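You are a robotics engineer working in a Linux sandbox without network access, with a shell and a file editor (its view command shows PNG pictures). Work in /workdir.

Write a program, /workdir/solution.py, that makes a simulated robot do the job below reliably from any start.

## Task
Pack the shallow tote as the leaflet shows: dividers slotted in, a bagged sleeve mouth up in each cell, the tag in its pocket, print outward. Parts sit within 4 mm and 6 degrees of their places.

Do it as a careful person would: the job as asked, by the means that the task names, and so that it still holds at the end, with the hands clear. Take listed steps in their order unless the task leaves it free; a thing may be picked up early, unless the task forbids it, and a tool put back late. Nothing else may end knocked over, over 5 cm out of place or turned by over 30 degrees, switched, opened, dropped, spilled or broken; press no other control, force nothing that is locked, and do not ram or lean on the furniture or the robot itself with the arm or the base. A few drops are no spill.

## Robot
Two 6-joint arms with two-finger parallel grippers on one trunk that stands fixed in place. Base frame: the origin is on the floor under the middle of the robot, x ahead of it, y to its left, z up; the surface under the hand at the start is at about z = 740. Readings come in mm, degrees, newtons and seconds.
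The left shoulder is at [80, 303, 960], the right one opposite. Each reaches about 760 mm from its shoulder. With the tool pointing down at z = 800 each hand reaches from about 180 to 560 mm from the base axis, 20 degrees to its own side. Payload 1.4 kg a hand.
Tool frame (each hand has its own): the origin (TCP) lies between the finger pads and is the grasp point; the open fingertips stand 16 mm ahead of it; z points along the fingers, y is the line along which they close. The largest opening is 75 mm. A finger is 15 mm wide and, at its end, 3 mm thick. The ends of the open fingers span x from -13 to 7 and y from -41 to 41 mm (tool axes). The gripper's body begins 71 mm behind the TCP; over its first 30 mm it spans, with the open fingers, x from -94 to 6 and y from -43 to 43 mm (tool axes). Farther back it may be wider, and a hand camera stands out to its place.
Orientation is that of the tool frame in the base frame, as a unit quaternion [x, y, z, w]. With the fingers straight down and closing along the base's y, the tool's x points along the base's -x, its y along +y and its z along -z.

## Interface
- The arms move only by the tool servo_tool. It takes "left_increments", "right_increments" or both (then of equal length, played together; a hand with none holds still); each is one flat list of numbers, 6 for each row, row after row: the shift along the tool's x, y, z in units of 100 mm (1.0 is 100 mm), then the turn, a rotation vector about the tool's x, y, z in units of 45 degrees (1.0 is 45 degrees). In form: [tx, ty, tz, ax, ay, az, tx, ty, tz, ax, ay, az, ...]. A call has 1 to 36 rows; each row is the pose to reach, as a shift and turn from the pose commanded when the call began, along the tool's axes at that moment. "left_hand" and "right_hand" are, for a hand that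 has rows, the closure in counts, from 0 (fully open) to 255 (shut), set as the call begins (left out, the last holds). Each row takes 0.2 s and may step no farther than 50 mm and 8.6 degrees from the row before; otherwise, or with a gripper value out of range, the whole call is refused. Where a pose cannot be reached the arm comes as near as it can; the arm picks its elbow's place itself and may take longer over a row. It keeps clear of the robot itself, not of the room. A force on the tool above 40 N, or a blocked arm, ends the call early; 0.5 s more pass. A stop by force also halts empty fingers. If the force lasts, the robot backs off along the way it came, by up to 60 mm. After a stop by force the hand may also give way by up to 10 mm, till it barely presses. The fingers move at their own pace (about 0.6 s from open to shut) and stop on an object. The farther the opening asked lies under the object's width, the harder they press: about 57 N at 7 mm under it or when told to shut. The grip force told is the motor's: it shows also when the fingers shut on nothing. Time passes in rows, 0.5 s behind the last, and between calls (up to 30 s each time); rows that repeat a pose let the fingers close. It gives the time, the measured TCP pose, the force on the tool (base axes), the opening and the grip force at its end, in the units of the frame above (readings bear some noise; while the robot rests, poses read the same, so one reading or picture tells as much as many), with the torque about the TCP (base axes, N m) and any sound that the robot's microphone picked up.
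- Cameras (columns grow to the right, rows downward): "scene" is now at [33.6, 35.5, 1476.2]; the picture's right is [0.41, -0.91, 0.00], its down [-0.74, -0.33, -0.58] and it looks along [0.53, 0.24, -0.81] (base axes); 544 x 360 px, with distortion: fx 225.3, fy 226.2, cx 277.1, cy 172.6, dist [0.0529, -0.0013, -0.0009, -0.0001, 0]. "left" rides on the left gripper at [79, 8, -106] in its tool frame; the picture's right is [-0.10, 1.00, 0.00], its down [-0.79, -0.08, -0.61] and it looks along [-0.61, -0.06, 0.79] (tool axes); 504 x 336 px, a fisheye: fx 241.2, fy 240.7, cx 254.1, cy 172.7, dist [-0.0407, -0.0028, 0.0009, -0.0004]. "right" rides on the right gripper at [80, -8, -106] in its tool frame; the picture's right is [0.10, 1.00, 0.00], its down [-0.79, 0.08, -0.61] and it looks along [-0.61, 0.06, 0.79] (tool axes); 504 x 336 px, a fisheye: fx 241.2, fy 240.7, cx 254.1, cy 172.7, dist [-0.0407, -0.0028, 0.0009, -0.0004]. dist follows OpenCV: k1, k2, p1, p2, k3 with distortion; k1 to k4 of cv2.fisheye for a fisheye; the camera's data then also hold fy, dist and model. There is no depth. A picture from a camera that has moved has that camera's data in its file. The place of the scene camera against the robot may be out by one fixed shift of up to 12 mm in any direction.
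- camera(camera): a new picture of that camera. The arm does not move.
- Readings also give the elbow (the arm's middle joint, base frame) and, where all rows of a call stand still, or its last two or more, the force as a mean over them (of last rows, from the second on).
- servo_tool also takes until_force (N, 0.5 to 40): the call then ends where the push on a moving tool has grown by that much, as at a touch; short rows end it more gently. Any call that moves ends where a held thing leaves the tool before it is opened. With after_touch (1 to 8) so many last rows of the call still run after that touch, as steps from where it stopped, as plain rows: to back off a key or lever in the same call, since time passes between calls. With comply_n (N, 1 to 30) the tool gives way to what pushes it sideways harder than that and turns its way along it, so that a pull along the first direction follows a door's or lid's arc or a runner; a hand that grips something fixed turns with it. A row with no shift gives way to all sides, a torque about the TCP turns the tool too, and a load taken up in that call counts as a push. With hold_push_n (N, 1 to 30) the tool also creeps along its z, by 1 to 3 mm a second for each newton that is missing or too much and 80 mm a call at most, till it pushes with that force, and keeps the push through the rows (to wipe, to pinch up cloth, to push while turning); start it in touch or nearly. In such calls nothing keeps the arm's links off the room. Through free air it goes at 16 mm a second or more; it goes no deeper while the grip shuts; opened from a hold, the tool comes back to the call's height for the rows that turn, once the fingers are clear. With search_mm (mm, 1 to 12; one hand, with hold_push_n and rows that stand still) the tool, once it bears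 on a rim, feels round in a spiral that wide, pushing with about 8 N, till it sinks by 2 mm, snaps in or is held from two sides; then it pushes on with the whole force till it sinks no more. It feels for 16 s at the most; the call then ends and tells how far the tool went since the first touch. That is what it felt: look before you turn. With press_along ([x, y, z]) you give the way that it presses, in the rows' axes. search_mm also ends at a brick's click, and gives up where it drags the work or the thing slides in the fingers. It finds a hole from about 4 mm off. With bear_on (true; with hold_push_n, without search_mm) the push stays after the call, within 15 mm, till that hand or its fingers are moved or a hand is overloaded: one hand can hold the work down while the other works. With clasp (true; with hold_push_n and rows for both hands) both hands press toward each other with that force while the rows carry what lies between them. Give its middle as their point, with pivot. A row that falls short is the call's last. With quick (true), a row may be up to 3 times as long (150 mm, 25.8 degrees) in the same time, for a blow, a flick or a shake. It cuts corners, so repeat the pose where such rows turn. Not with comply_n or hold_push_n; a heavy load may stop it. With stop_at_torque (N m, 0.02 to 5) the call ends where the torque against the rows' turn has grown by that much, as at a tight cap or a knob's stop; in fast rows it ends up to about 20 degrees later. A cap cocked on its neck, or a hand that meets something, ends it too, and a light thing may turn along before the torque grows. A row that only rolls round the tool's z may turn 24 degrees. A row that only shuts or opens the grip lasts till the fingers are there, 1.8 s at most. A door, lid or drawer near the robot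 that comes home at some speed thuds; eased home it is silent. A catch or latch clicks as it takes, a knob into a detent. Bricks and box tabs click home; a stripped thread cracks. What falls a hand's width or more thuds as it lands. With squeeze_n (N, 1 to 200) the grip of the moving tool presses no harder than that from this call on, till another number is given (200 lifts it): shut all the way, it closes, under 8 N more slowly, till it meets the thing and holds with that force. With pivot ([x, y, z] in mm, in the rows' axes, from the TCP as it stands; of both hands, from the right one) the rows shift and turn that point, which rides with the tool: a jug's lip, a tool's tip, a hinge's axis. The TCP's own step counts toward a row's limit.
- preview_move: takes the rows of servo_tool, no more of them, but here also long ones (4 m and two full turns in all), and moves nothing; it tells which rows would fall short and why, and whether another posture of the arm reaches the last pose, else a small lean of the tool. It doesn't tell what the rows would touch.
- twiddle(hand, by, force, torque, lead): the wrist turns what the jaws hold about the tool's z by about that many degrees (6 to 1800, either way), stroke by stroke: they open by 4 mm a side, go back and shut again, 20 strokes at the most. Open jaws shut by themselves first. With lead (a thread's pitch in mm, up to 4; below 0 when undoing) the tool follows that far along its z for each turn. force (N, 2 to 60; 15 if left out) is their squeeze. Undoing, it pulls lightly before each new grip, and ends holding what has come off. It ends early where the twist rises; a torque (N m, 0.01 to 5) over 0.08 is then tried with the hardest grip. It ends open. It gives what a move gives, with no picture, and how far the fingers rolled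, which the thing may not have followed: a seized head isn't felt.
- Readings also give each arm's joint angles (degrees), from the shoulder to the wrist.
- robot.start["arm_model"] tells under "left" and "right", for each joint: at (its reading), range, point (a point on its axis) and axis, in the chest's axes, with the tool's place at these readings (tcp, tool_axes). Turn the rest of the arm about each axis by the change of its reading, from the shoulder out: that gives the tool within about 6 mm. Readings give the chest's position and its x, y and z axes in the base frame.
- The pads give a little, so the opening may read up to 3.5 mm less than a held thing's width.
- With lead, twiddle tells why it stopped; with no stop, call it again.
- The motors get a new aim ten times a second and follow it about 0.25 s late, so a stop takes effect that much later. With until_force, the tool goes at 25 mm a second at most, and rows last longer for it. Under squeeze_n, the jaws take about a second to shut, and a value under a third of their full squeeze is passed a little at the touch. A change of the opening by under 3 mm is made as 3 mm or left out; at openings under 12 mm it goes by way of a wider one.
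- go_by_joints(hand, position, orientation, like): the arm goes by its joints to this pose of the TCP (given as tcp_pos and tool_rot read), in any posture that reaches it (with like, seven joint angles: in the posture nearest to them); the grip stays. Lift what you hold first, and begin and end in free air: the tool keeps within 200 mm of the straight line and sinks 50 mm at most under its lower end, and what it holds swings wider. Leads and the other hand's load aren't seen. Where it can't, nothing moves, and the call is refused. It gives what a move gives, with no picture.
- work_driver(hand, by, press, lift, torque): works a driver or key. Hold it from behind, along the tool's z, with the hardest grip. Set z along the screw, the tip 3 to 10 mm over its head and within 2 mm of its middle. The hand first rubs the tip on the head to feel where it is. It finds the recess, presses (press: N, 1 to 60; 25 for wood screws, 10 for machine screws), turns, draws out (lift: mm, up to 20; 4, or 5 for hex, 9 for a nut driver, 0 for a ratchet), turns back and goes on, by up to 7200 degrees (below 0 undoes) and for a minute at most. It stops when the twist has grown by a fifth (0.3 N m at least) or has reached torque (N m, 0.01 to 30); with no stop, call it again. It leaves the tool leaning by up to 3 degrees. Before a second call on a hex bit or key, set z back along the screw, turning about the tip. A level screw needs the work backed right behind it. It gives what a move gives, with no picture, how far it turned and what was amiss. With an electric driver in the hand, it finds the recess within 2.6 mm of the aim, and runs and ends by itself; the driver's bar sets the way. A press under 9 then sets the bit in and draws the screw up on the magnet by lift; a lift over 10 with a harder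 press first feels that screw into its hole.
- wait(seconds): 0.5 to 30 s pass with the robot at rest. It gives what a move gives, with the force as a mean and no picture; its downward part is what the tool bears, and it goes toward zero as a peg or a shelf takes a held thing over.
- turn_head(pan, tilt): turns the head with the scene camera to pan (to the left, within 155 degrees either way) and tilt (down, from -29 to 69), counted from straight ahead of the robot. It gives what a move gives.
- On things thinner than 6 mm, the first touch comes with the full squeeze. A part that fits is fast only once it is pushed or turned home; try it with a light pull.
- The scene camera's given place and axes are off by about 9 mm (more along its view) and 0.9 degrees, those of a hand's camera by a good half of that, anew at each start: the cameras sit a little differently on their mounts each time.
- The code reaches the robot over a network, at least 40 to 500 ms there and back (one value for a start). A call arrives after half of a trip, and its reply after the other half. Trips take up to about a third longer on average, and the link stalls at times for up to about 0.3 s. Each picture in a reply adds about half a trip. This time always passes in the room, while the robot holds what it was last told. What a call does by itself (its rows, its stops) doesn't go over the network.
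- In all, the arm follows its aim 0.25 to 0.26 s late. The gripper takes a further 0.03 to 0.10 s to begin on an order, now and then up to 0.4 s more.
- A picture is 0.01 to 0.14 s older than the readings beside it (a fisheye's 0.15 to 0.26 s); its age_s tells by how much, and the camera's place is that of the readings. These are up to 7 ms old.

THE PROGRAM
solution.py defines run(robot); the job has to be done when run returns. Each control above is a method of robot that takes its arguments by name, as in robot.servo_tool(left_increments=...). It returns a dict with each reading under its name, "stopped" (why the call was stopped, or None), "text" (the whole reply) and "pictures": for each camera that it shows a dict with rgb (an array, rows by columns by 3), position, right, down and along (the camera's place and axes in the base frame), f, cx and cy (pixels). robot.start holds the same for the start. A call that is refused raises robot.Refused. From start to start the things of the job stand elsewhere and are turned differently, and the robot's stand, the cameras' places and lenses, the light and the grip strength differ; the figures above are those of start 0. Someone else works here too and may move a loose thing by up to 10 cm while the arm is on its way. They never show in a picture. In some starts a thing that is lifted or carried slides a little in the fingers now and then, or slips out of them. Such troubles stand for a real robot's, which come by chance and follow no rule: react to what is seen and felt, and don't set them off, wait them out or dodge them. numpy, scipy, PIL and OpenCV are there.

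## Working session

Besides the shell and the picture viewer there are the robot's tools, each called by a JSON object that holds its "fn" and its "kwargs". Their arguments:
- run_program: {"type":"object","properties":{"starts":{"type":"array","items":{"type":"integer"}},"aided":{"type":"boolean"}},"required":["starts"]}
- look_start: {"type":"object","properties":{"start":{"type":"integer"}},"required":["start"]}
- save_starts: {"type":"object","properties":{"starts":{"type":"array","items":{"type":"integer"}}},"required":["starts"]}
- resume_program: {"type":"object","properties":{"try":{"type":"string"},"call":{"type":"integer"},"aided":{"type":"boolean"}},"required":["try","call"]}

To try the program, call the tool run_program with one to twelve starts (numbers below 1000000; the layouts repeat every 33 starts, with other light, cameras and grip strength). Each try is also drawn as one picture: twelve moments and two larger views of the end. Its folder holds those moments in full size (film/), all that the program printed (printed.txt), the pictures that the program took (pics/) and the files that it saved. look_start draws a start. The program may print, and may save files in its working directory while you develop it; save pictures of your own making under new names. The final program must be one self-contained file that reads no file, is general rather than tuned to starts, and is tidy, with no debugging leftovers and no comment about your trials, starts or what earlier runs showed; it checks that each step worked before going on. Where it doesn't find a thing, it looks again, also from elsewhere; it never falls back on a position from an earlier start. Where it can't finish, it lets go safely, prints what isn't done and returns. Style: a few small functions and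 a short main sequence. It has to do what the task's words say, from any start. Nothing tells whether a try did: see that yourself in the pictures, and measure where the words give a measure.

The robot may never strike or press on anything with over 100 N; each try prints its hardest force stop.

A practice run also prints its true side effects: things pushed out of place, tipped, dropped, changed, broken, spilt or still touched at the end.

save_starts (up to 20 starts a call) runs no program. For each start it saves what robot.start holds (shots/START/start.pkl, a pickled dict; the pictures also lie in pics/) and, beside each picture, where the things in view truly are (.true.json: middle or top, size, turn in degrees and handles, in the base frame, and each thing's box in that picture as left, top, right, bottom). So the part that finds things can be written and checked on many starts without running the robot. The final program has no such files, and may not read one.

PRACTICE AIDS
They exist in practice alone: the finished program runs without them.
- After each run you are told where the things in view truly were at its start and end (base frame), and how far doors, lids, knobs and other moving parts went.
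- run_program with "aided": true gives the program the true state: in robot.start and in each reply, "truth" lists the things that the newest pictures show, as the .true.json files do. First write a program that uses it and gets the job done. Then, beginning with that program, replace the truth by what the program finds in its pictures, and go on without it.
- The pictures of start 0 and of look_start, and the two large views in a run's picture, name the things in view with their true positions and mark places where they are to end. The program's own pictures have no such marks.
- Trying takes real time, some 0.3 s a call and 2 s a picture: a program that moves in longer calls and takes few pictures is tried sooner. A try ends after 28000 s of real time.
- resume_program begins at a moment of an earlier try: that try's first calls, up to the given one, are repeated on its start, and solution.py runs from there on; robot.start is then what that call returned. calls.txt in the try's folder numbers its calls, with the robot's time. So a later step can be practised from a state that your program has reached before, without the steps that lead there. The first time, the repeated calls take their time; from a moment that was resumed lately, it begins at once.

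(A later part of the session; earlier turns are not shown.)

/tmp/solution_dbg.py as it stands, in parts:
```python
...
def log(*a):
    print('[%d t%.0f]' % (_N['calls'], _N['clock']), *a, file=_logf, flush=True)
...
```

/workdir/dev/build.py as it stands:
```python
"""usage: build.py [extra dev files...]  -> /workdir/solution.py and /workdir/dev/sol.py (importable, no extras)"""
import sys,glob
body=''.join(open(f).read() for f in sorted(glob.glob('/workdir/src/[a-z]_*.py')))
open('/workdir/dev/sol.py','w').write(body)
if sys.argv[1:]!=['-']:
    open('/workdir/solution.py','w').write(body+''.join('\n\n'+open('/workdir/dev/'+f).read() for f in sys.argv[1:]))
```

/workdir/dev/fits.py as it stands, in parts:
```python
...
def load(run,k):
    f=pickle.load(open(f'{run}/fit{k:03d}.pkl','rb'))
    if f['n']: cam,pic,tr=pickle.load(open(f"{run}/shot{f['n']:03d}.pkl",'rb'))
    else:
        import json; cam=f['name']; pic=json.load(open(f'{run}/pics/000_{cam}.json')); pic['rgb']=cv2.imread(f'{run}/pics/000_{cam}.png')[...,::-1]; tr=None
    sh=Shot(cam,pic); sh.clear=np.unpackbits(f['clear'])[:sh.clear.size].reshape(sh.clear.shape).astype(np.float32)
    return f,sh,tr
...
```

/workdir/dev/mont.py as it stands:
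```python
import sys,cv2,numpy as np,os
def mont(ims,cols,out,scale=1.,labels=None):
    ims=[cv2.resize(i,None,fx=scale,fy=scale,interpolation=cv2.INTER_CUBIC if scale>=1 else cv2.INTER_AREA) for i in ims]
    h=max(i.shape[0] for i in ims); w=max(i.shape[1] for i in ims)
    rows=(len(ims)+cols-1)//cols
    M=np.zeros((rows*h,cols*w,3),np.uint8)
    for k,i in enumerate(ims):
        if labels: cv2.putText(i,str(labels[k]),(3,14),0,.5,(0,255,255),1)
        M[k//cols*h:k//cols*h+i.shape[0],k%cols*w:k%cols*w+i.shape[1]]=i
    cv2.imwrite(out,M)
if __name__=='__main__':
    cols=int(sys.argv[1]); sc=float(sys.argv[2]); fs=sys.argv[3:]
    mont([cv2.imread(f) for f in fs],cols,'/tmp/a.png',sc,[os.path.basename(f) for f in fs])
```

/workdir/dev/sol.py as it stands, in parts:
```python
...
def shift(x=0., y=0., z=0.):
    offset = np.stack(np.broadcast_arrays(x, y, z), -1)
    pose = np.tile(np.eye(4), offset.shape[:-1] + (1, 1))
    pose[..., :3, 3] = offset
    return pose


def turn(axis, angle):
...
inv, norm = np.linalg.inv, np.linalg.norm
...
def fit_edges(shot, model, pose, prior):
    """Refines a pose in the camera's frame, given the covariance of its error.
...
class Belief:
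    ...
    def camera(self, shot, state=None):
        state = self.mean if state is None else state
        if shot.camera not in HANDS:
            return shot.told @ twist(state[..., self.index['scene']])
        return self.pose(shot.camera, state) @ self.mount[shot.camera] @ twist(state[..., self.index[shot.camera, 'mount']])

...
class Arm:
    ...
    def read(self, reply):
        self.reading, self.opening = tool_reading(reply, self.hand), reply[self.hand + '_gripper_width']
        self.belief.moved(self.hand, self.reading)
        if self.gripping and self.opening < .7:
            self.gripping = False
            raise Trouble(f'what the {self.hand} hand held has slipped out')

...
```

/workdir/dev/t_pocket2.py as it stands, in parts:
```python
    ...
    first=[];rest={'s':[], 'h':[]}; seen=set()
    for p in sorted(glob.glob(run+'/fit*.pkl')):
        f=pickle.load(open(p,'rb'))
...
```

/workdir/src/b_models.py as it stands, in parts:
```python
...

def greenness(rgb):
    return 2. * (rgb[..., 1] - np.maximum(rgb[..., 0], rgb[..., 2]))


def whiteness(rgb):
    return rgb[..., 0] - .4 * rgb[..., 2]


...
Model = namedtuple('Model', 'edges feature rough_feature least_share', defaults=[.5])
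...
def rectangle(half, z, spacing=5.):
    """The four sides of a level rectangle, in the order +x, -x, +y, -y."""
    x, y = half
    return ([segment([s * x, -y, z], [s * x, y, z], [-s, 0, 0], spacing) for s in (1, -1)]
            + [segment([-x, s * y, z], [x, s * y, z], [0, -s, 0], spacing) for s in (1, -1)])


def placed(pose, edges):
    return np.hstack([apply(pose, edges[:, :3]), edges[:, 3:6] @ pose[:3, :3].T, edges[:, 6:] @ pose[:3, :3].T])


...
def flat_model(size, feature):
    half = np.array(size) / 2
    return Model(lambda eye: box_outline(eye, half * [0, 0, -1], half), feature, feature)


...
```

View /tmp/a.png

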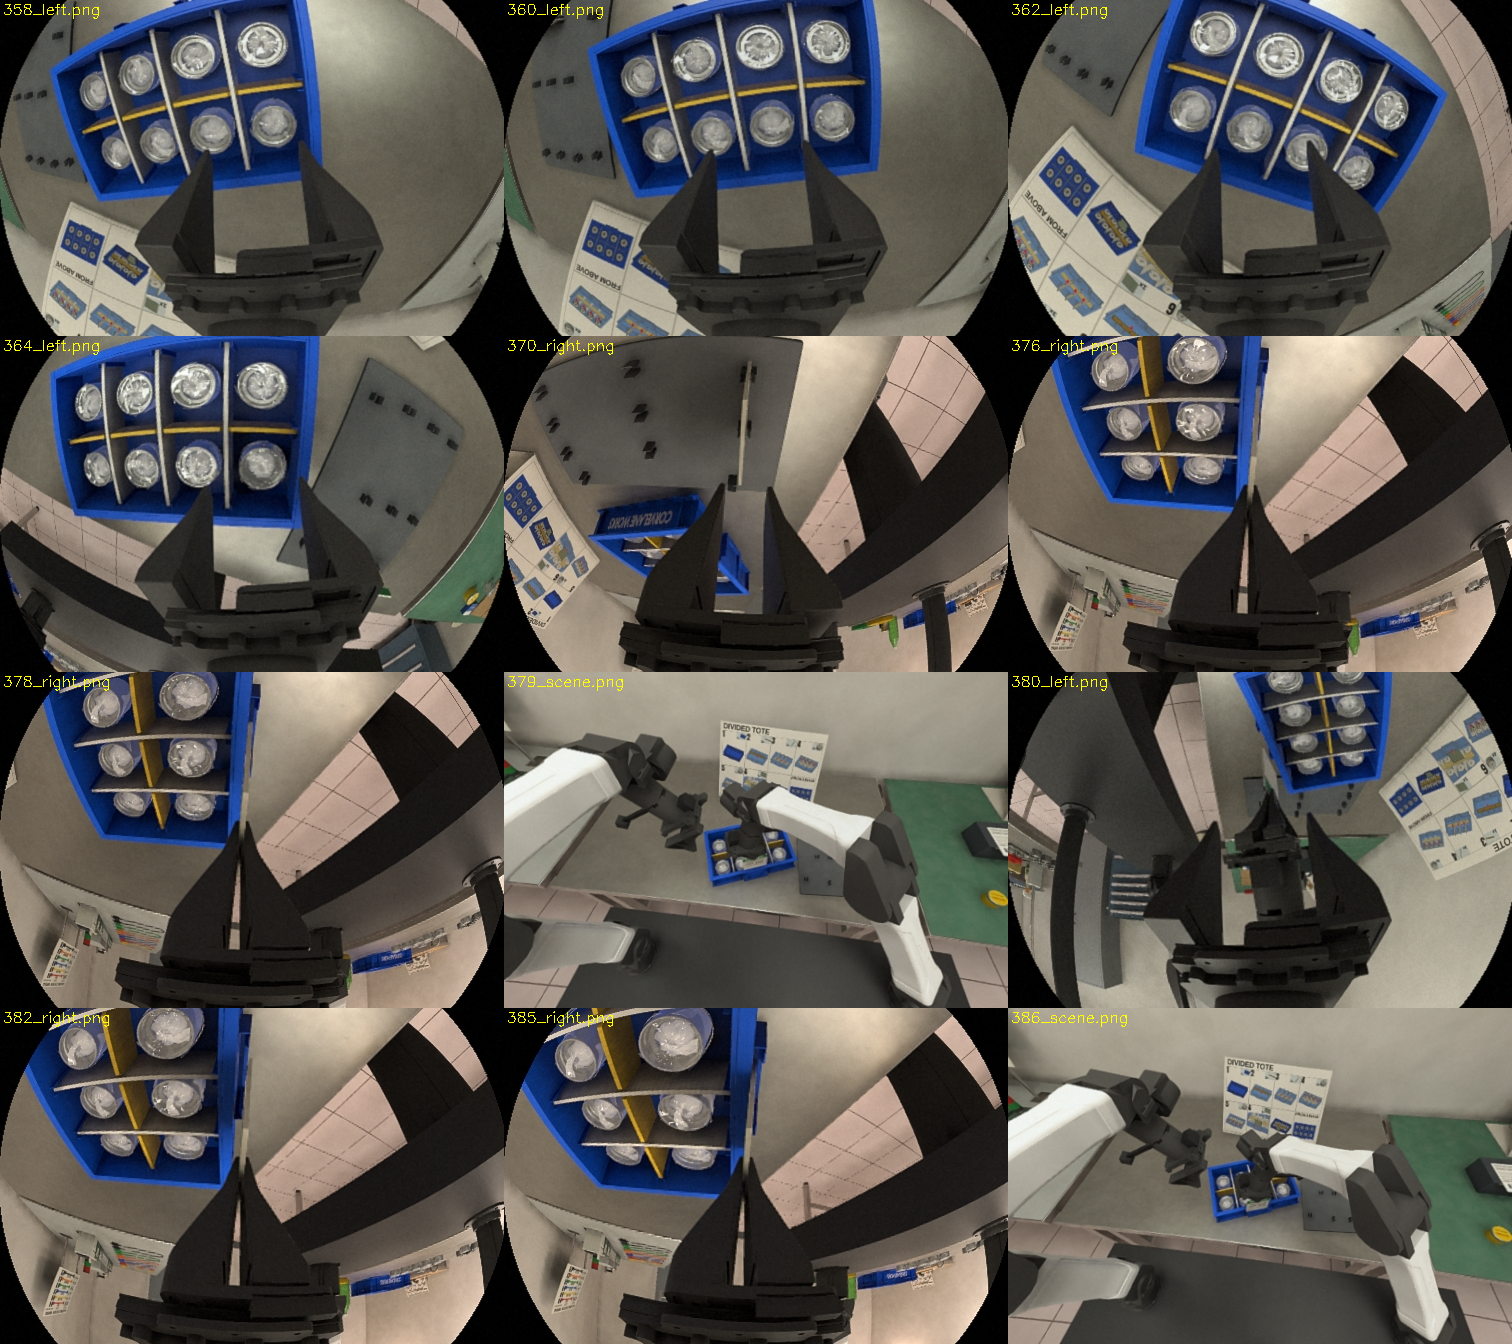

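```bash
cd /workdir; cp solution.py dev/solution_v5.py; (cat dev/solution_v5.py; echo; echo; cat dev/log.py) > solution.py
```

```text
(no output)
```

{"fn": "run_program", "kwargs": {"starts": [102], "aided": true}}

```text
start 102: the program ran to its end; ended at 928 s after 485 calls; force stops 0; side effects: none; picture: runs/026_start102/film.png
truly, at the start (base frame, mm): shallow blue tote middle [448.0, 141.0, 770.0], turned -91.0 degrees; long divider middle [456.0, -104.0, 768.0], turned 5.0 degrees; cross divider middle [510.0, -148.0, 768.0], turned 5.0 degrees; cross divider middle [514.0, -196.0, 768.0], turned 5.0 degrees; cross divider middle [518.0, -243.0, 768.0], turned 5.0 degrees; green tote tag middle [350.0, -220.0, 783.0], turned -85.0 degrees; small bagged sleeve middle [300.0, 192.0, 755.0], turned -87.0 degrees; small bagged sleeve middle [321.0, 597.0, 755.0], turned 175.0 degrees; small bagged sleeve middle [367.0, 403.0, 755.0], turned 161.0 degrees; small bagged sleeve middle [453.0, 343.0, 755.0], turned 54.0 degrees; small bagged sleeve middle [483.0, 672.0, 755.0], turned -98.0 degrees; small bagged sleeve middle [259.0, 400.0, 755.0], turned -26.0 degrees; small bagged sleeve middle [608.0, 71.0, 755.0], turned 141.0 degrees; small bagged sleeve middle [524.0, 424.0, 755.0], turned -177.0 degrees; yellow grease tin middle [365.0, -695.0, 755.0], turned -100.0 degrees; divider stand middle [460.0, -176.0, 753.0], turned -85.0 degrees
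truly, at the end (base frame, mm): shallow blue tote middle [413.0, 114.0, 770.0], turned -71.0 degrees; long divider middle [416.0, 115.0, 764.0], turned -71.0 degrees; cross divider middle [416.0, 115.0, 764.0], turned 19.0 degrees; cross divider middle [394.0, 180.0, 764.0], turned 19.0 degrees; cross divider middle [439.0, 50.0, 764.0], turned 19.0 degrees; green tote tag middle [320.0, 82.0, 785.0], turned -70.0 degrees; small bagged sleeve middle [471.0, 95.0, 759.0], turned -156.0 degrees; small bagged sleeve middle [494.0, 32.0, 759.0], turned 62.0 degrees; small bagged sleeve middle [363.0, 134.0, 759.0], turned 91.0 degrees; small bagged sleeve middle [341.0, 199.0, 759.0], turned -15.0 degrees; small bagged sleeve middle [425.0, 227.0, 759.0], turned 162.0 degrees; small bagged sleeve middle [386.0, 69.0, 759.0], turned 157.0 degrees; small bagged sleeve middle [410.0, 3.0, 759.0], turned 100.0 degrees; small bagged sleeve middle [449.0, 161.0, 759.0], turned 101.0 degrees; yellow grease tin middle [365.0, -695.0, 755.0], turned -100.0 degrees; blue bearing box middle [320.0, -790.0, 751.0], turned -84.0 degrees
t544 step 11 take_sleeve a sleeve is not where it was
t593 step 11 set_in_cell what the left hand held has slipped out
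t747 step 12 insert_flat the tag does not go into its seat
t822 step 12 insert_flat the tag does not go into its seat
errors 0.8 0.8 0.6 0.3 1.1 2.0 2.4 1.4 0.2 0.7 0.8 1.5 0.2
calls 485 shots 213 clock 927.3 real 754
```

```bash
cd /workdir; grep -n "take_flat step 12" runs/026_start102/log.txt; sed -n '/take_flat step 12/,$p' runs/026_start102/log.txt | cut -c1-190 | head -75
```

```text
608:[348 t661] == take_flat step 12
[348 t661] == take_flat step 12
[349 t663] grip right 24.0 24.2
[351 t672] mv l 35 [135 580 990] miss [2.2 1.6 -0.9] [0.1 -0.2 0.7] room 36 w 58.0 
[352 t679] mv r 27 [349 -214 864] miss [-1.2 1.2 -1.6] [-0.2 -0.1 0.4] room 49 w 24.2 
[353 t679] f341 r stand ok 165 0.79/0.56 [5 -1.5 0.7 -0.2 -0.6 0.2] m1.2 [458 -167.9 5.9]
[354 t682] mv r 3 [350 -214 847] miss [0.1 1.4 0.1] [-0.1 0.1 0.2] room 95 w 24.2 
[355 t684] mv r 4 [350 -214 819] miss [0 0.6 0.6] [0.2 -0.1 -0.1] room 95 w 24.2 
[356 t685] grip right 0.0 1.6
[357 t688] mv r 6 [350 -214 860] miss [0.2 0.2 -1.1] [0.1 0 -0.1] room 95 w 1.6 c
[357 t688] == insert_flat step 12
[358 t692] mv r 14 [314 84 898] miss [-1.1 0.1 1.6] [0.2 -0.2 0] room 52 w 1.6 
[359 t692] f342 r tote ok 86 1.00/1.00 [-2.1 -1.9 -0.1 -0.2 0.3 -0.2] m1.2 [409.1 119.5 290.7]
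[359 t692] f343 r tote ok 76 1.00/1.00 [0.2 0 0.1 0 0 0] m0.5 [409.1 119.6 290.8]
[360 t698] mv l 25 [281 232 1018] miss [0.8 -0.1 -2.7] [0.1 0.2 -0.5] room 29 w 58.0 
[363 t698] f344 r tote ok 86 1.00/1.00 [0 -0.1 0 0 0 0] m0.3 [409.1 119.6 290.7]
[363 t698] f345 r tote ok 75 0.99/0.98 [0.2 0 0.1 0 0 0] m0.4 [409.2 119.6 290.8]
[363 t698] f346 s tote ok 73 0.99/0.97 [0 0.6 0 0 0 0] m0.8 [409.7 119.9 290.8]
[363 t698] f347 l tote ok 128 0.97/0.96 [-0.6 2.8 0 0.3 0.1 -0.1] m1.4 [409.8 119.9 290.7]
[363 t698] f348 l tote ok 97 0.95/0.85 [-0.2 0.1 -0.3 0 0 0] m1.1 [409.9 119.9 290.7]
[363 t698] f349 l part FAIL W(7) 6 0.55/0.55 [0 0 0.5 0 0.1 0] m0.1 seat [1.6 -0.3 76.8 0.5 -0.3 0.1] err [2 0 0] tilt 1/1
[363 t698] f350 l part FAIL 7 0.58/0.58 [0 0 -0.1 0 0 0] m0.0 seat [1.6 -0.3 76.8 0.5 -0.3 0.1] err [2 0 0] tilt 1/1
[363 t698] f351 l part ok W(7) 19 1.00/1.00 [9.3 0.4 -2.8 0 -1.1 -0.1] m1.4 seat [10.9 0.1 74 0.5 -1.4 -0.1] err [11 1 -3] tilt 1/1
[363 t698] f352 s part FAIL 0 0.00/0.00 [0 0 0 0 0 0] m0.0 seat [10.9 0.1 74 0.5 -1.4 -0.1] err [11 1 -3] tilt 1/1
[363 t698] f353 s part FAIL 0 0.00/0.00 [0 0 0 0 0 0] m0.0 seat [10.9 0.1 74 0.5 -1.4 -0.1] err [11 1 -3] tilt 1/1
[363 t698] f354 s part FAIL 0 0.00/0.00 [0 0 0 0 0 0] m0.0 seat [10.9 0.1 74 0.5 -1.4 -0.1] err [11 1 -3] tilt 1/1
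[363 t698] f355 s part FAIL 0 0.00/0.00 [0 0 0 0 0 0] m0.0 seat [10.9 0.1 74 0.5 -1.4 -0.1] err [11 1 -3] tilt 1/1
[363 t698] f356 r part ok 17 0.77/0.77 [-4 0.1 4.3 0.1 -3.8 -0.3] m1.5 seat [7.2 0.3 78.3 0.6 -5.2 -0.4] err [10 1 1] tilt 1/5
[363 t698] == slide_into_pocket step 12
[364 t702] mv r 4 [306 87 876] miss [-0.4 -1.2 -0.1] [0 0.3 0] room 61 w 1.6 
[365 t702] f357 r tote ok 81 0.96/0.96 [0 -0.5 1.1 0 0.1 0] m1.2 [409.8 119.8 290.7]
[365 t702] f358 r tote ok 73 0.95/0.92 [0.1 0.6 -0.2 -0.1 0.1 0.1] m1.4 [410 120 290.7]
[366 t704] mv r 1 [306 87 875] miss [-0.9 -1.2 -2.5] [-0.1 0.2 0.2] room 77 w 1.6 
[367 t704] f359 r tote ok 83 1.00/1.00 [0 -0.8 0.3 -0.1 0.1 0.1] m1.0 [410 119.9 290.8]
[367 t704] f360 r tote ok 76 0.99/0.98 [0.1 0.4 -0.2 0 0 0] m1.3 [410.2 120.1 290.8]
[368 t708] mv r 9 [314 91 854] miss [-1 -0.6 2.2] [-0.4 -0.1 0.2] room 73 w 1.6 c
[369 t711] mv r 9 [312 90 816] miss [0.1 0.8 36.6] [0.1 -1.5 0.3] room 65 w 1.6 c
[372 t711] f361 r tote ok 70 0.99/0.97 [-2.1 -2.2 -1.3 -0.2 0.1 0.3] m1.7 [410.1 120.1 290.8]
[372 t711] f362 r tote ok 64 0.96/0.93 [0.1 0 -0.1 0 0 0] m0.8 [410 120.1 290.8]
[372 t711] f363 s tote ok 82 0.99/0.97 [-0.1 0.2 0 0 0 0] m0.3 [410.2 120.2 290.8]
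[372 t711] f364 l tote ok 119 1.00/1.00 [0 0.4 0.1 0 0 -0.1] m0.6 [410.2 120.3 290.8]
[372 t711] f365 l tote ok 86 0.85/0.81 [-0.2 0.1 -0.2 0 0 0] m0.9 [410.3 120.3 290.8]
[372 t711] f366 l part FAIL W(0) 0 0.00/0.00 [0 0 0 0 0 0] m0.0 seat [1.2 1.6 33.6 0.1 1.4 -0.6] err [9 1 0] tilt 7/1
[372 t711] f367 l part FAIL 0 0.00/0.00 [0 0 0 0 0 0] m0.0 seat [1.2 1.6 33.6 0.1 1.4 -0.6] err [9 1 0] tilt 7/1
[372 t711] f368 l part FAIL W(7) 8 0.50/0.50 [-0.9 0 -0.6 0 -0.1 0] m0.1 seat [1.2 1.6 33.6 0.1 1.4 -0.6] err [9 1 0] tilt 7/1
[372 t711] f369 l part FAIL 7 0.50/0.50 [-0.3 0 0.1 0 0.3 0] m0.2 seat [1.2 1.6 33.6 0.1 1.4 -0.6] err [9 1 0] tilt 7/1
[372 t711] f370 s part FAIL 0 0.00/0.00 [0 0 0 0 0 0] m0.0 seat [1.2 1.6 33.6 0.1 1.4 -0.6] err [9 1 0] tilt 7/1
[372 t711] f371 s part FAIL 0 0.00/0.00 [0 0 0 0 0 0] m0.0 seat [1.2 1.6 33.6 0.1 1.4 -0.6] err [9 1 0] tilt 7/1
[372 t711] f372 s part FAIL 0 0.00/0.00 [0 0 0 0 0 0] m0.0 seat [1.2 1.6 33.6 0.1 1.4 -0.6] err [9 1 0] tilt 7/1
[372 t711] f373 s part FAIL 0 0.00/0.00 [0 0 0 0 0 0] m0.0 seat [1.2 1.6 33.6 0.1 1.4 -0.6] err [9 1 0] tilt 7/1
[372 t711] f374 r part ok 15 0.71/0.71 [-0.7 0 -0.1 0 0.7 -0.1] m0.3 seat [0.6 1.6 33.5 0.1 2.1 -0.7] err [8 1 0] tilt 7/2
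[373 t715] mv r 6 [312 89 896] miss [-0.9 1.1 0.5] [0 -0.4 -0.6] room 63 w 1.6 c
[376 t715] f375 r tote ok 85 1.00/1.00 [-1.2 -0.6 0.5 0 0.1 0.1] m0.8 [410.2 120.3 290.8]
[376 t715] f376 r tote ok 77 1.00/1.00 [0.1 0 0.1 0 0 0] m0.3 [410.2 120.3 290.8]
[376 t715] f377 s tote ok 75 0.99/0.97 [0 0.1 0 0 0 0] m0.2 [410.3 120.3 290.8]
[376 t715] f378 l tote ok 129 0.98/0.97 [0.2 0 0.1 0 0 0] m0.4 [410.2 120.3 290.8]
[376 t715] f379 l tote ok 92 0.91/0.77 [-0.2 0.1 -0.2 0 0 0] m0.9 [410.3 120.4 290.8]
[376 t715] f380 l part FAIL W(0) 0 0.00/0.00 [0 0 0 0 0 0] m0.0 seat [-0.3 -0.1 75.8 0.1 0.1 0.4] err [9 0 1] tilt 5/0
[376 t715] f381 l part FAIL 0 0.00/0.00 [0 0 0 0 0 0] m0.0 seat [-0.3 -0.1 75.8 0.1 0.1 0.4] err [9 0 1] tilt 5/0
[376 t715] f382 l part FAIL W(14) 14 0.88/0.88 [1.1 0.1 -0.4 0 0.2 0] m0.2 seat [-0.3 -0.1 75.8 0.1 0.1 0.4] err [9 0 1] tilt 5/0
[376 t715] f383 l part FAIL 14 0.88/0.88 [0.4 0.1 0 0 -0.2 0] m0.2 seat [-0.3 -0.1 75.8 0.1 0.1 0.4] err [9 0 1] tilt 5/0
[376 t715] f384 s part FAIL 0 0.00/0.00 [0 0 0 0 0 0] m0.0 seat [-0.3 -0.1 75.8 0.1 0.1 0.4] err [9 0 1] tilt 5/0
[376 t715] f385 s part FAIL 0 0.00/0.00 [0 0 0 0 0 0] m0.0 seat [-0.3 -0.1 75.8 0.1 0.1 0.4] err [9 0 1] tilt 5/0
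[376 t715] f386 s part FAIL 0 0.00/0.00 [0 0 0 0 0 0] m0.0 seat [-0.3 -0.1 75.8 0.1 0.1 0.4] err [9 0 1] tilt 5/0
[376 t715] f387 s part FAIL 0 0.00/0.00 [0 0 0 0 0 0] m0.0 seat [-0.3 -0.1 75.8 0.1 0.1 0.4] err [9 0 1] tilt 5/0
[376 t715] f388 r part FAIL 11 0.52/0.50 [-0.5 0 -0.2 0 0.5 0] m0.2 seat [-0.3 -0.1 75.8 0.1 0.1 0.4] err [9 0 1] tilt 5/0
[376 t715] f389 r part FAIL 11 0.52/0.50 [-0.5 0 -0.2 0 0.5 0] m0.2 seat [-0.3 -0.1 75.8 0.1 0.1 0.4] err [9 0 1] tilt 5/0
[376 t715] f390 r part FAIL 0 0.00/0.00 [0 0 0 0 0 0] m0.0 seat [-0.3 -0.1 75.8 0.1 0.1 0.4] err [9 0 1] tilt 5/0
[376 t715] f391 r part FAIL 0 0.00/0.00 [0 0 0 0 0 0] m0.0 seat [-0.3 -0.1 75.8 0.1 0.1 0.4] err [9 0 1] tilt 5/0
[376 t715] == slide_into_pocket step 12
[377 t719] mv r 3 [306 87 875] miss [-1 0.2 0.1] [-0.3 -0.2 -0.6] room 67 w 1.6 
[378 t719] f392 r tote ok 81 0.98/0.96 [-0.9 -0.8 0.8 0 0.1 0.2] m1.2 [410.2 120.3 290.8]
[378 t719] f393 r tote ok 76 0.99/0.98 [0.2 0.2 -0.1 0 0 0] m0.7 [410.3 120.4 290.8]
[379 t723] mv r 10 [314 90 854] miss [-0.7 0.4 2.5] [0 -0.2 0.2] room 72 w 1.6 c
[380 t726] mv r 9 [312 90 816] miss [0.7 1.5 36.6] [0.2 -1.9 0.6] room 65 w 1.6 c
[383 t726] f394 r tote ok 70 0.99/0.97 [-0.4 -1.2 -1.4 -0.2 0 0.1] m1.0 [410.2 120.4 290.9]
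```

```bash
cd /workdir; cat dev/fits.py; cat /tmp/crop.py; for r in runs/02[23]_*; do echo -n "$(grep -c '== slide_into_pocket' $r/log.txt)/$(grep -c '== slot_in' $r/log.txt) "; done
```

```text
"""usage: fits.py run cols scale[:crop] fit numbers... -> /tmp/a.png (fits on the same picture are joined with +)"""
import sys,pickle,glob; sys.path.insert(0,'/workdir/dev')
import sol,cv2,numpy as np
from sol import *
from mont import mont
def load(run,k):
    f=pickle.load(open(f'{run}/fit{k:03d}.pkl','rb'))
    if f['n']: cam,pic,tr=pickle.load(open(f"{run}/shot{f['n']:03d}.pkl",'rb'))
    else:
        import json; cam=f['name']; pic=json.load(open(f'{run}/pics/000_{cam}.json')); pic['rgb']=cv2.imread(f'{run}/pics/000_{cam}.png')[...,::-1]; tr=None
    sh=Shot(cam,pic); sh.clear=np.unpackbits(f['clear'])[:sh.clear.size].reshape(sh.clear.shape).astype(np.float32)
    return f,sh,tr
def draw(run,ks,scale,crop=0):
    im=None
    for k in ks:
        f,sh,_=load(run,k)
        if im is None: im=cv2.resize((sh.rgb[...,::-1]*(.7+.3*sh.clear[...,None])).astype(np.uint8),None,fx=scale,fy=scale,interpolation=cv2.INTER_CUBIC)
        px=(sh.project(apply(f['pose']@twist(f['fit'][0]),f['edges'][:,:3]))+.5)*scale-.5
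        for u,v in px:
            if 0<=u<im.shape[1]-1 and 0<=v<im.shape[0]-1: cv2.circle(im,(int(round(u)),int(round(v))),1 if scale>=2 else 0,(0,0,255) if f['ok'] else (255,0,255),-1)
    if crop:
        u,v=np.clip(np.median(px,0),0,im.shape[1::-1]).astype(int); im=cv2.copyMakeBorder(im,crop,crop,crop,crop,0)[v:v+2*crop,u:u+2*crop].copy()
    return im
def find(run): return run if '/' in run else glob.glob(f'/workdir/runs/*{run}')[-1]
if __name__=='__main__':
    run=find(sys.argv[1]); sc,*crop=sys.argv[3].split(':')
    mont([draw(run,[int(k) for k in a.split('+')],float(sc),int(crop[0]) if crop else 0) for a in sys.argv[4:]],int(sys.argv[2]),'/tmp/a.png',1,sys.argv[4:])
import sys,pickle,glob; sys.path.insert(0,'/workdir/dev')
from sol import *
def crops(run,cond,maxn=12):
    out=[]
    for p in sorted(glob.glob('/workdir/runs/'+run+'/shot*.pkl')):
        cam,pic,tr=pickle.load(open(p,'rb'))
        for t in tr or []:
            if 'sleeve' in t['name'] and cond(t):
                sh=Shot(cam,pic); q=apply(inv(sh.told),np.array(t['centre'],float)); u=sh.project(q); r=int(pic['f']*55/norm(q))
                if 10<u[0]<pic['rgb'].shape[1]-10 and 10<u[1]<pic['rgb'].shape[0]-10 and q[2]>0:
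                    c=cv2.getRectSubPix(pic['rgb'],(2*r,2*r),tuple(u.astype(float))); c=cv2.resize(c,(200,200),interpolation=cv2.INTER_CUBIC)
                    cv2.putText(c,f'{p[-7:-4]}{cam[0]} {t["tilt"]:.0f} d{norm(q):.0f}',(2,14),0,.45,(255,255,0),1); out.append((norm(q),c))
    out.sort(key=lambda a:a[0]); return [c for _,c in out[:maxn]]
def sheet(cs,cols=6):
    cs=cs+[np.zeros_like(cs[0])]*(-len(cs)%cols); cv2.imwrite('/tmp/a.png',np.vstack([np.hstack(cs[i:i+cols]) for i in range(0,len(cs),cols)])[...,::-1])
if __name__=='__main__':
    sheet(crops('019_start55',lambda t:t['tilt']>100,12)+crops('019_start55',lambda t:t['tilt']<3 and t['centre'][2]==755,30)[::5]+crops('022_start65',lambda t:t['tilt']>30,6))
1/4 1/4 1/4 1/4 1/4 1/4 1/4 0/4 1/4 1/4 1/4 1/4 1/4 1/4 1/4 1/4 1/4 1/4 1/4 1/4 1/5 1/4 1/4 1/4 
```

```bash
cd /workdir; python dev/fits.py 026_start102 3 6:230 349 351 356 368 374 382; sed -n '/take_flat step 12/,$p' runs/026_start102/log.txt | grep "part ok" | cut -c1-190
```

```text
[363 t698] f351 l part ok W(7) 19 1.00/1.00 [9.3 0.4 -2.8 0 -1.1 -0.1] m1.4 seat [10.9 0.1 74 0.5 -1.4 -0.1] err [11 1 -3] tilt 1/1
[363 t698] f356 r part ok 17 0.77/0.77 [-4 0.1 4.3 0.1 -3.8 -0.3] m1.5 seat [7.2 0.3 78.3 0.6 -5.2 -0.4] err [10 1 1] tilt 1/5
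[372 t711] f374 r part ok 15 0.71/0.71 [-0.7 0 -0.1 0 0.7 -0.1] m0.3 seat [0.6 1.6 33.5 0.1 2.1 -0.7] err [8 1 0] tilt 7/2
[383 t726] f407 r part ok 15 0.71/0.71 [-0.9 0 -0.4 0 0.6 0] m0.3 seat [-1.2 1.6 33.3 0.1 2.4 -0.7] err [7 0 0] tilt 7/2
[396 t743] f442 r part ok 19 0.76/0.76 [-0.1 0 -2.2 0 1 0] m1.0 seat [-0.3 1.4 33.5 0.5 2.7 -0.6] err [7 1 0] tilt 7/3
[407 t779] f454 l part ok 18 0.90/0.90 [0.2 0.2 -1.1 0 -1 0] m0.6 seat [1.9 -0.2 75.6 0 -1.1 -0.2] err [9 1 -1] tilt 4/1
[414 t789] f478 r part ok 19 0.76/0.76 [-0.8 0 -0.1 0 0.7 0] m0.3 seat [-0.4 1.4 32.6 0.5 2.2 -0.6] err [6 1 -1] tilt 7/2
[418 t793] f486 l part ok 17 0.89/0.89 [1.7 0.2 0.9 0 -0.2 0] m0.9 seat [1 -1.7 74.1 -0.3 -0.4 0.3] err [10 1 1] tilt 4/0
[425 t804] f510 r part ok 19 0.76/0.76 [-0.9 0 -0.1 0 0.5 0] m0.3 seat [-1.4 1.4 33.8 0.5 2.3 -0.3] err [7 1 0] tilt 7/2
[429 t808] f518 l part ok 18 0.95/0.95 [0.1 0.1 -0.4 0.1 -0.2 0] m0.3 seat [-0.4 0 73.6 -0.1 -0.4 0.2] err [9 1 1] tilt 4/0
[436 t818] f536 l part ok 14 0.78/0.78 [0.4 0 0.3 0 0.1 0] m0.3 seat [0.3 1.8 33 0.5 2.4 -0.9] err [7 1 -1] tilt 6/2
[436 t818] f541 r part ok 19 0.76/0.76 [-1.2 0.1 0.7 0 0.3 -0.1] m0.3 seat [-0.8 1.8 33.8 0.5 2.8 -1] err [6 2 0] tilt 6/3
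[451 t857] f566 r part ok 20 0.80/0.80 [-0.9 0 -0.4 0 1 -0.1] m0.3 seat [-0.1 1.8 34 0.5 2.2 -0.7] err [4 1 -1] tilt 5/2
[460 t871] f587 r part ok 20 0.80/0.80 [-1 0 -0.6 0 0.8 0] m0.4 seat [-0.6 1.6 33.8 0.7 2.3 -0.6] err [3 1 -1] tilt 4/2
[469 t884] f608 r part ok 20 0.80/0.80 [-1.1 -0.1 -0.9 0 0.8 0] m0.5 seat [0.3 1 -0.5 0.4 0.4 -0.2] err [2 2 -2] tilt 2/1
[473 t889] f614 s part ok 52 0.88/0.85 [0.1 -0.5 -0.7 -0.3 0 0] m0.6 seat [0.1 -0.4 -0.7 -0.3 0 0] err [3 0 -1] tilt 0/0
[473 t889] f615 r part ok 72 0.86/0.86 [-0.5 0.5 0 -0.1 0.2 0.4] m1.3 seat [-0.3 0.1 -0.6 -0.4 0.2 0.4] err [2 0 -1] tilt 0/0
[476 t903] f618 l part ok 83 0.49/0.48 [0.9 0.9 0.2 0 0 0] m0.5 seat [0.9 0.9 0.1 0 0 0] err [-2 -2 0] tilt 0/0
[476 t903] f619 l part ok 106 0.74/0.72 [-0.1 0.7 -0.2 0 0 0] m0.4 seat [-0.1 0.7 -0.1 0 0 0] err [1 -2 0] tilt 0/0
[478 t906] f622 l part ok 95 0.56/0.50 [2 1.3 0.1 0 0 0] m0.8 seat [2 1.3 0.1 0 0 0] err [-1 0 0] tilt 0/0
[478 t906] f623 l part ok 119 0.83/0.75 [-1.1 0.6 -0.2 0 0 0] m0.5 seat [-1.1 0.6 -0.1 0 0 0] err [1 0 0] tilt 0/0
[480 t909] f626 l part ok 72 0.42/0.33 [2.2 0.4 0 0 0 0] m0.7 seat [2.2 0.4 0 0 0 0] err [-2 1 0] tilt 0/0
[480 t909] f627 l part ok 108 0.75/0.72 [-1 0.2 -0.1 0 0 0] m0.4 seat [-1 0.2 -0.1 0 0 0] err [1 1 0] tilt 0/0
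[482 t917] f630 l part ok 104 0.72/0.60 [0.5 1.7 0 0 0 0] m0.6 seat [0.5 1.7 0 0 0 0] err [-1 3 0] tilt 0/0
[482 t917] f631 l part ok 89 0.52/0.51 [-0.2 1.4 0.2 0.1 0 0] m0.6 seat [-0.2 1.3 0.1 0 0 0] err [1 3 0] tilt 0/0
```

View /tmp/a.png

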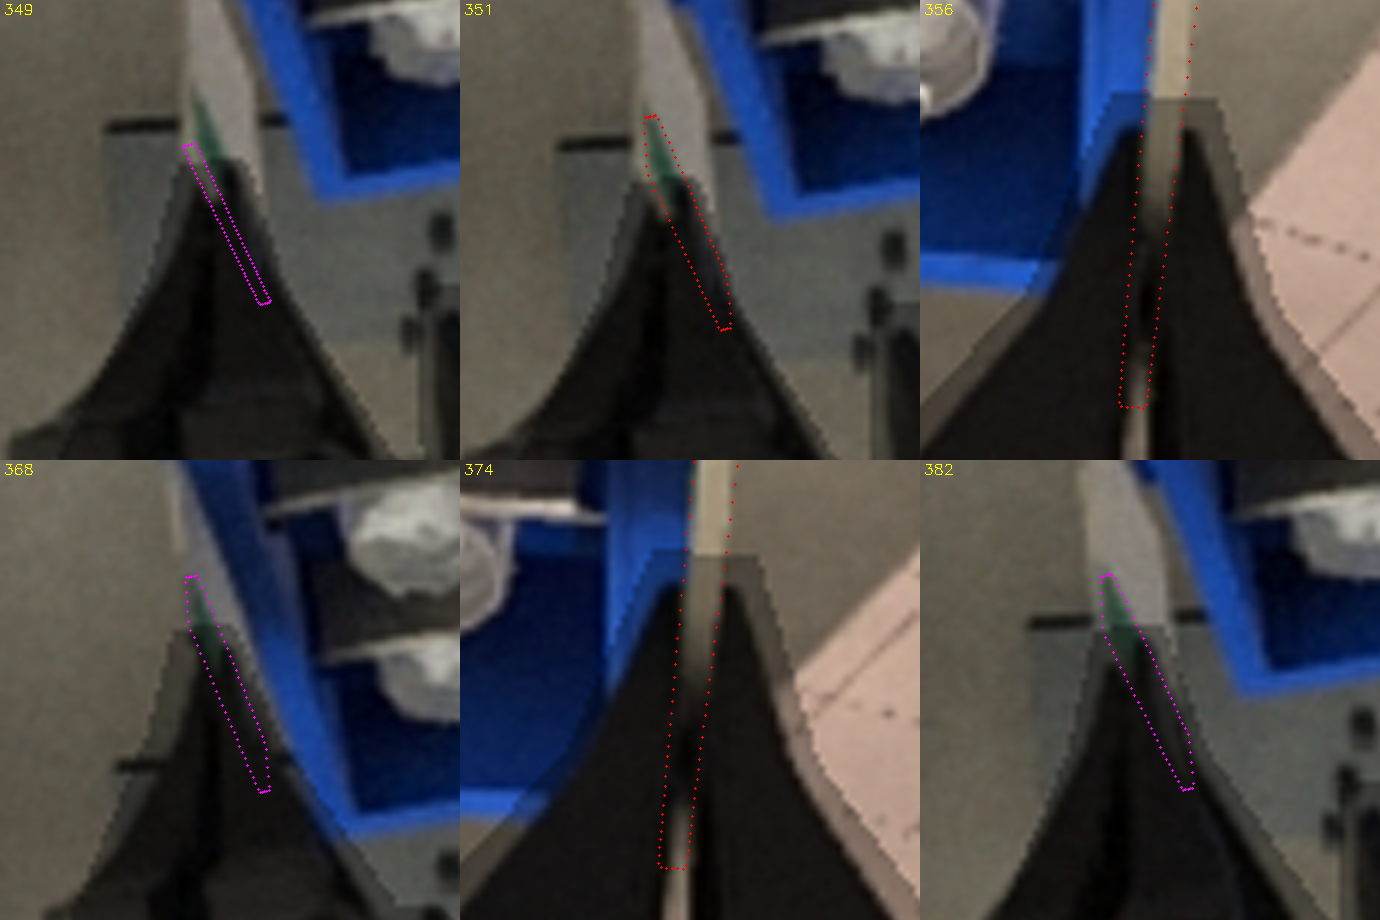

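```bash
cd /workdir; python dev/build.py -; cat > /tmp/tagfit.py <<'E'
import sys,glob,pickle; sys.path.insert(0,'/workdir/dev')
from fits import *
np.set_printoptions(precision=1,suppress=True,linewidth=200)
def strip(h,z0=0.):
    def edges(eye):
        return placed(shift(0.,1.5*np.sign(eye[Y]),-z0-h/2)@turn(X,90.),np.vstack(rectangle([37.,h/2],0.,3.)))
    return Model(edges,greenness,greenness)
old=flat_model([74.,3.,15.],greenness)
rows=[]
for run in sorted(glob.glob('/workdir/runs/02[236]_*')):
    seen=set()
    L=open(run+'/log.txt').read()
    if 'take_flat step 12' not in L: continue
    import re
    k0=int(re.search(r' f(\d+) ',L[L.index('take_flat step 12'):])[1])
    for p in sorted(glob.glob(run+'/fit*.pkl'),key=lambda p:int(p.split('fit')[-1][:-4])):
        k=int(p.split('fit')[-1][:-4])
        if k<k0: continue
        f=pickle.load(open(p,'rb'))
        if f['name']!='part' or f['feature'] not in('greenness','whiteness') or f['n'] in seen: continue
        seen.add(f['n']); f,sh,tr=load(run,k)
        eye=inv(f['pose'])[:3,3]; prior=np.diag(np.array([2.,.5,2.,.5,1.5,.5])**2)
        out=[]
        for m in (old,strip(15.),strip(14.),strip(16.),strip(13.,1.)):
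            ft=fit_edges(sh,m,f['pose'],prior); out.append((ft.found,ft.share,ft.offset[[0,2,4]]))
        if max(o[0] for o in out)>=12:
            print(run[-7:],k,sh.camera[0],'held' if f['held'] else 'free','sin %.2f d%.0f'%(eye[Y]/norm(eye),norm(eye)),*['| %d %.2f %s'%o for o in out[:3]]); rows.append([o[0] for o in out]+[o[1] for o in out])
print(np.mean(rows,0).round(2).tolist())
E
python /tmp/tagfit.py | tail -70
```

```text
start69 301 l held sin 0.31 d326 | 14 0.61 [ 1.9  0.1 -0.1] | 14 0.82 [-1.  -0.6 -0. ] | 12 0.75 [-0.9 -1.2 -0.2]
start69 308 r held sin 0.08 d138 | 8 0.31 [-0.  -0.3  0.1] | 13 0.65 [-0.5  1.2 -0.3] | 13 0.65 [-0.5  1.2 -0.3]
start69 319 l held sin 0.26 d370 | 15 0.79 [ 0.1 -1.2 -0.3] | 7 0.50 [-0.  -1.1 -0.3] | 6 0.46 [-0.1 -0.9 -0.2]
start69 326 r held sin 0.08 d138 | 11 0.41 [-0.  -0.5  0.1] | 11 0.50 [-0.  -0.5  0.1] | 10 0.45 [-0.  -0.6  0.1]
start69 331 l free sin 0.26 d369 | 53 0.80 [-0.2 -4.5  0.1] | 24 0.41 [-0.6 -0.3 -0.2] | 23 0.40 [-0.6 -0.1 -0.2]
start69 332 r free sin 0.06 d176 | 34 0.50 [ 1.4 -1.1  0.1] | 27 0.47 [-0.2 -0.5  0. ] | 27 0.47 [-0.2 -0.5  0. ]
start71 310 s free sin -0.35 d707 | 13 0.87 [-0.3 -1.1 -0.1] | 13 0.87 [-0.3 -1.1 -0.1] | 12 0.86 [-0.3 -1.2 -0.1]
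start71 314 r free sin 0.06 d192 | 19 0.33 [ 0.  -0.7 -0. ] | 20 0.45 [-0.  -0.5  0. ] | 20 0.45 [-0.  -0.6  0. ]
start72 318 l held sin 0.84 d325 | 34 0.69 [-0.1 -1.2 -0.1] | 38 0.97 [-0.1 -0.6 -0.2] | 33 0.85 [-0.1 -0.8  0.1]
start72 335 l held sin 0.73 d374 | 37 0.77 [-0.4 -1.8  0.6] | 23 0.59 [-0.4 -2.2  0.4] | 23 0.59 [-0.4 -3.   0.4]
start72 342 r held sin -0.05 d141 | 21 0.81 [0.5 0.5 0.1] | 10 0.48 [0.  0.2 0. ] | 10 0.48 [0.  0.1 0. ]
start72 347 l free sin 0.73 d374 | 51 0.75 [-0.6 -2.8 -0.1] | 30 0.52 [-0.4 -3.8 -0. ] | 30 0.52 [-0.4 -4.6  0. ]
start72 350 r free sin -0.03 d182 | 41 0.60 [0.7 0.6 0. ] | 19 0.33 [-0.  -0.1  0. ] | 19 0.33 [-0.  -0.1  0. ]
start73 356 s free sin -0.37 d725 | 29 0.72 [-0.4 -0.4 -0.1] | 19 0.50 [ 0.4 -1.1 -0. ] | 19 0.50 [ 0.4 -1.2 -0. ]
start73 359 r free sin 0.02 d167 | 32 0.47 [-0.5  0.3 -0. ] | 28 0.48 [ 0.  -0.2 -0. ] | 28 0.48 [ 0.  -0.2 -0. ]
start74 339 r held sin 0.10 d134 | 11 0.44 [-0.1 -0.6  0.1] | 14 0.74 [ 0.1  0.8 -0.2] | 12 0.63 [ 0.1  0.8 -0.2]
start74 351 r held sin 0.10 d134 | 3 0.12 [-0.2 -1.1  0.3] | 6 0.32 [ 0.1  0.7 -0.1] | 11 0.58 [ 0.5  0.5 -0.1]
start74 355 s free sin -0.41 d711 | 30 0.86 [-0.6 -1.2  0.1] | 21 0.60 [-0.6 -1.6 -0. ] | 20 0.57 [-0.6 -1.8 -0.1]
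start74 358 r free sin 0.07 d172 | 27 0.44 [ 1.1 -1.1  0. ] | 23 0.46 [-0.1  0.2 -0.2] | 27 0.53 [ 0.4 -0.5 -0.2]
start75 383 r held sin 0.05 d130 | 12 0.48 [-0.8 -0.5  0.2] | 12 0.57 [ 0.9  0.1 -0.1] | 11 0.55 [ 0.9  0.1 -0.1]
start75 400 s free sin -0.31 d707 | 19 0.56 [ 0.3  0.1 -0.1] | 8 0.27 [ 1.2 -0.  -0.1] | 6 0.20 [ 1.2  0.  -0.1]
start75 403 r free sin 0.03 d174 | 45 0.66 [ 0.4 -0.   0. ] | 29 0.50 [-0.  -0.2 -0. ] | 29 0.50 [-0.  -0.2  0. ]
start76 336 l held sin 0.84 d396 | 38 0.79 [-2.5 -0.8 -0.4] | 32 0.84 [-2.2 -0.4  0. ] | 29 0.76 [-2.2 -1.3  0.3]
start76 343 r held sin -0.09 d132 | 15 0.65 [0.3 0.6 0.2] | 13 0.72 [-0.   0.2  0.1] | 12 0.67 [-0.3 -0.2  0.1]
start76 354 l held sin 0.75 d438 | 32 0.73 [ 1.1 -1.8  0.1] | 21 0.58 [ 0.9 -2.2  0.1] | 21 0.58 [ 0.9 -3.   0. ]
start76 369 l free sin 0.75 d437 | 41 0.60 [ 0.2 -1.8 -0.1] | 30 0.52 [ 0.3 -3.8  0.1] | 30 0.52 [ 0.3 -4.7  0.1]
start76 372 r free sin -0.08 d161 | 56 0.82 [ 1.2  1.3 -0.4] | 28 0.48 [ 0.1  0.5 -0.2] | 26 0.45 [ 0.1  0.5 -0.1]
start79 326 l held sin 0.79 d379 | 34 0.81 [-0.4  0.  -0.3] | 26 0.76 [ 0.3  0.2 -0.2] | 23 0.68 [ 0.3 -0.8 -0.1]
start79 333 r held sin -0.06 d131 | 17 0.71 [0.  0.4 0.1] | 12 0.60 [-0.5 -0.2  0.1] | 9 0.45 [-0.3  0.1  0.2]
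start79 343 l held sin 0.70 d428 | 29 0.66 [ 0.9 -2.3 -0.5] | 21 0.60 [ 1.1 -2.4 -0.2] | 21 0.58 [ 1.1 -3.2 -0.2]
start79 350 r held sin -0.06 d132 | 13 0.52 [0.3 1.1 0.3] | 15 0.75 [-0.   1.2  0.2] | 17 0.85 [-0.   1.2  0.2]
start79 358 l free sin 0.71 d427 | 49 0.72 [-0.7 -2.5 -0.1] | 30 0.52 [-0.7 -4.1 -0. ] | 31 0.53 [-0.8  0.5 -0. ]
start79 361 r free sin -0.05 d160 | 47 0.69 [0.3 0.8 0. ] | 31 0.53 [0.  0.1 0. ] | 31 0.53 [0.  0.1 0. ]
start80 331 l held sin 0.83 d381 | 39 0.81 [-0.2 -0.7 -0.1] | 29 0.72 [-0.3 -0.4 -0.1] | 25 0.62 [-0.3 -1.4 -0.2]
start80 334 s held sin 0.51 d749 | 22 0.73 [ 1.4 -1.2 -0.2] | 19 0.79 [ 0.4 -0.8  0. ] | 19 0.79 [ 0.3 -1.1  0. ]
start80 350 l held sin 0.75 d427 | 32 0.68 [ 0.3 -2.5  0.1] | 22 0.58 [ 0.1 -2.7  0.1] | 20 0.51 [ 0.1 -3.5  0.1]
start80 357 r held sin -0.04 d134 | 14 0.56 [0.1 0.3 0. ] | 6 0.30 [-0.   0.2  0. ] | 7 0.37 [0.  0.2 0. ]
start80 365 l free sin 0.75 d426 | 37 0.54 [ 0.6 -1.  -0.2] | 30 0.52 [ 0.3 -3.8  0.1] | 29 0.50 [ 0.1 -4.6  0.1]
start80 368 r free sin -0.03 d166 | 45 0.66 [0.1 0.  0.1] | 19 0.33 [ 0.  -0.2 -0. ] | 29 0.50 [-0.2  1.5  0.1]
start93 301 l held sin 0.84 d389 | 42 0.88 [-0.  -0.7 -0.3] | 26 0.68 [ 0.1 -0.9 -0.4] | 25 0.66 [ 0.1 -2.  -0.3]
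start93 308 r held sin -0.06 d139 | 11 0.46 [-0.1 -0.   0. ] | 13 0.65 [-0.4 -0.1  0.1] | 10 0.53 [-0.3  0.   0.1]
start93 321 l held sin 0.75 d437 | 24 0.52 [-0.9 -2.   0.1] | 19 0.51 [ 0.4 -2.1  0.1] | 19 0.51 [ 0.1 -2.9  0.1]
start93 336 l free sin 0.75 d436 | 39 0.57 [ 0.6 -3.8  0.1] | 29 0.50 [ 0.3 -4.1  0.1] | 27 0.47 [ 0.  -4.9  0.1]
start93 339 r free sin -0.05 d169 | 48 0.71 [ 0.3  0.4 -0.1] | 19 0.33 [ 0.   0.2 -0.1] | 19 0.33 [-0.   0.2 -0.1]
tart102 356 r held sin 0.01 d124 | 15 0.45 [-0.2 -0.1  0. ] | 22 0.79 [-0.  0.  0.] | 17 0.61 [-0.  0. -0.]
tart102 374 r held sin 0.02 d124 | 18 0.64 [ 0.1  0.1 -0. ] | 12 0.55 [-0. -0.  0.] | 12 0.55 [-0. -0.  0.]
tart102 380 l held sin 0.17 d334 | 14 0.88 [ 0.3 -0.1  0. ] | 7 0.58 [ 0.  -0.4 -0.1] | 6 0.55 [ 0.  -0.7 -0.2]
tart102 388 r held sin 0.02 d124 | 10 0.40 [-0.   0.1 -0. ] | 10 0.45 [-0.  0. -0.] | 10 0.48 [-0.  0. -0.]
tart102 407 r held sin 0.02 d124 | 18 0.67 [ 0.1  0.  -0. ] | 12 0.55 [-0. -0.  0.] | 11 0.52 [-0. -0.  0.]
tart102 413 l held sin 0.17 d333 | 13 0.76 [ 0.3 -0.   0. ] | 7 0.58 [ 0.  -0.2 -0.1] | 7 0.58 [ 0.  -0.5 -0.1]
tart102 421 r held sin 0.02 d125 | 12 0.44 [-0. -0.  0.] | 12 0.55 [-0. -0.  0.] | 11 0.52 [-0. -0.  0.]
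tart102 442 r held sin 0.02 d125 | 18 0.64 [ 0.2  0.  -0. ] | 12 0.55 [-0. -0.  0.] | 11 0.52 [-0. -0.  0.]
tart102 452 l held sin 0.17 d337 | 19 0.95 [-0.  -1.1 -0.2] | 9 0.56 [ 0.  -1.1 -0.2] | 7 0.47 [ 0.  -1.1 -0.3]
tart102 459 r held sin 0.02 d127 | 12 0.40 [-0.  0.  0.] | 12 0.48 [-0. -0.  0.] | 12 0.48 [-0.  0.  0.]
tart102 470 l held sin 0.15 d361 | 14 0.82 [1.1 0.8 0.2] | 6 0.46 [ 0.  0. -0.] | 6 0.46 [ 0.  -0.2 -0. ]
tart102 478 r held sin 0.02 d127 | 20 0.67 [-0.1  0.2 -0.1] | 13 0.52 [-0. -0.  0.] | 12 0.48 [-0. -0.  0.]
tart102 484 l held sin 0.18 d337 | 15 0.71 [-0.2 -0.6 -0.1] | 8 0.50 [ 0.  -0.4 -0.1] | 7 0.47 [ 0.  -0.7 -0.2]
tart102 491 r held sin 0.02 d126 | 20 0.74 [-0.4  0.1 -0. ] | 8 0.32 [ 0.   0.2 -0.1] | 8 0.33 [ 0.   0.2 -0.1]
tart102 510 r held sin 0.02 d126 | 19 0.63 [-0.3  0.2 -0. ] | 13 0.52 [-0. -0.  0.] | 12 0.50 [-0. -0.  0.]
tart102 516 l held sin 0.17 d336 | 19 1.00 [-0.  -0.5 -0.1] | 8 0.53 [ 0.  -0.8 -0.2] | 8 0.53 [ 0.  -1.  -0.2]
tart102 523 r held sin 0.02 d127 | 12 0.40 [-0.1  0.   0. ] | 12 0.48 [-0.1  0.   0. ] | 11 0.46 [-0.1  0.   0. ]
tart102 534 l held sin 0.15 d359 | 14 0.78 [0.4 0.3 0.1] | 6 0.46 [ 0.  -0.5 -0.1] | 6 0.46 [ 0.  -0.6 -0.2]
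tart102 541 r held sin 0.02 d126 | 20 0.67 [-0.1  0.1 -0. ] | 13 0.52 [-0. -0.  0.] | 12 0.48 [-0. -0.  0.]
tart102 553 r held sin 0.02 d126 | 11 0.41 [-0.2  0.  -0. ] | 12 0.50 [-0.1  0.1  0. ] | 12 0.50 [-0.1  0.1  0. ]
tart102 566 r held sin 0.02 d126 | 19 0.68 [-0.4  0.2 -0. ] | 12 0.52 [-0. -0.  0.] | 12 0.52 [-0. -0.  0.]
tart102 587 r held sin 0.03 d127 | 19 0.68 [-0.4  0.1  0. ] | 12 0.52 [-0. -0.  0.] | 11 0.48 [-0. -0.  0.]
tart102 608 r held sin 0.03 d129 | 18 0.64 [-0.2  0.1 -0. ] | 12 0.52 [ 0.  -0.1 -0. ] | 12 0.52 [-0.  -0.1 -0. ]
tart102 612 s free sin -0.41 d707 | 52 0.88 [ 0.1 -1.   0. ] | 28 0.52 [ 0. -1.  0.] | 23 0.43 [ 0.  -0.6  0.1]
tart102 615 r free sin 0.03 d168 | 36 0.53 [-0.2 -0.2 -0.1] | 29 0.50 [-0.  -0.2  0. ] | 29 0.50 [-0.  -0.2  0. ]
[25.44, 18.51, 18.11, 19.13, 17.44, 0.61, 0.55, 0.53, 0.56, 0.51]
```

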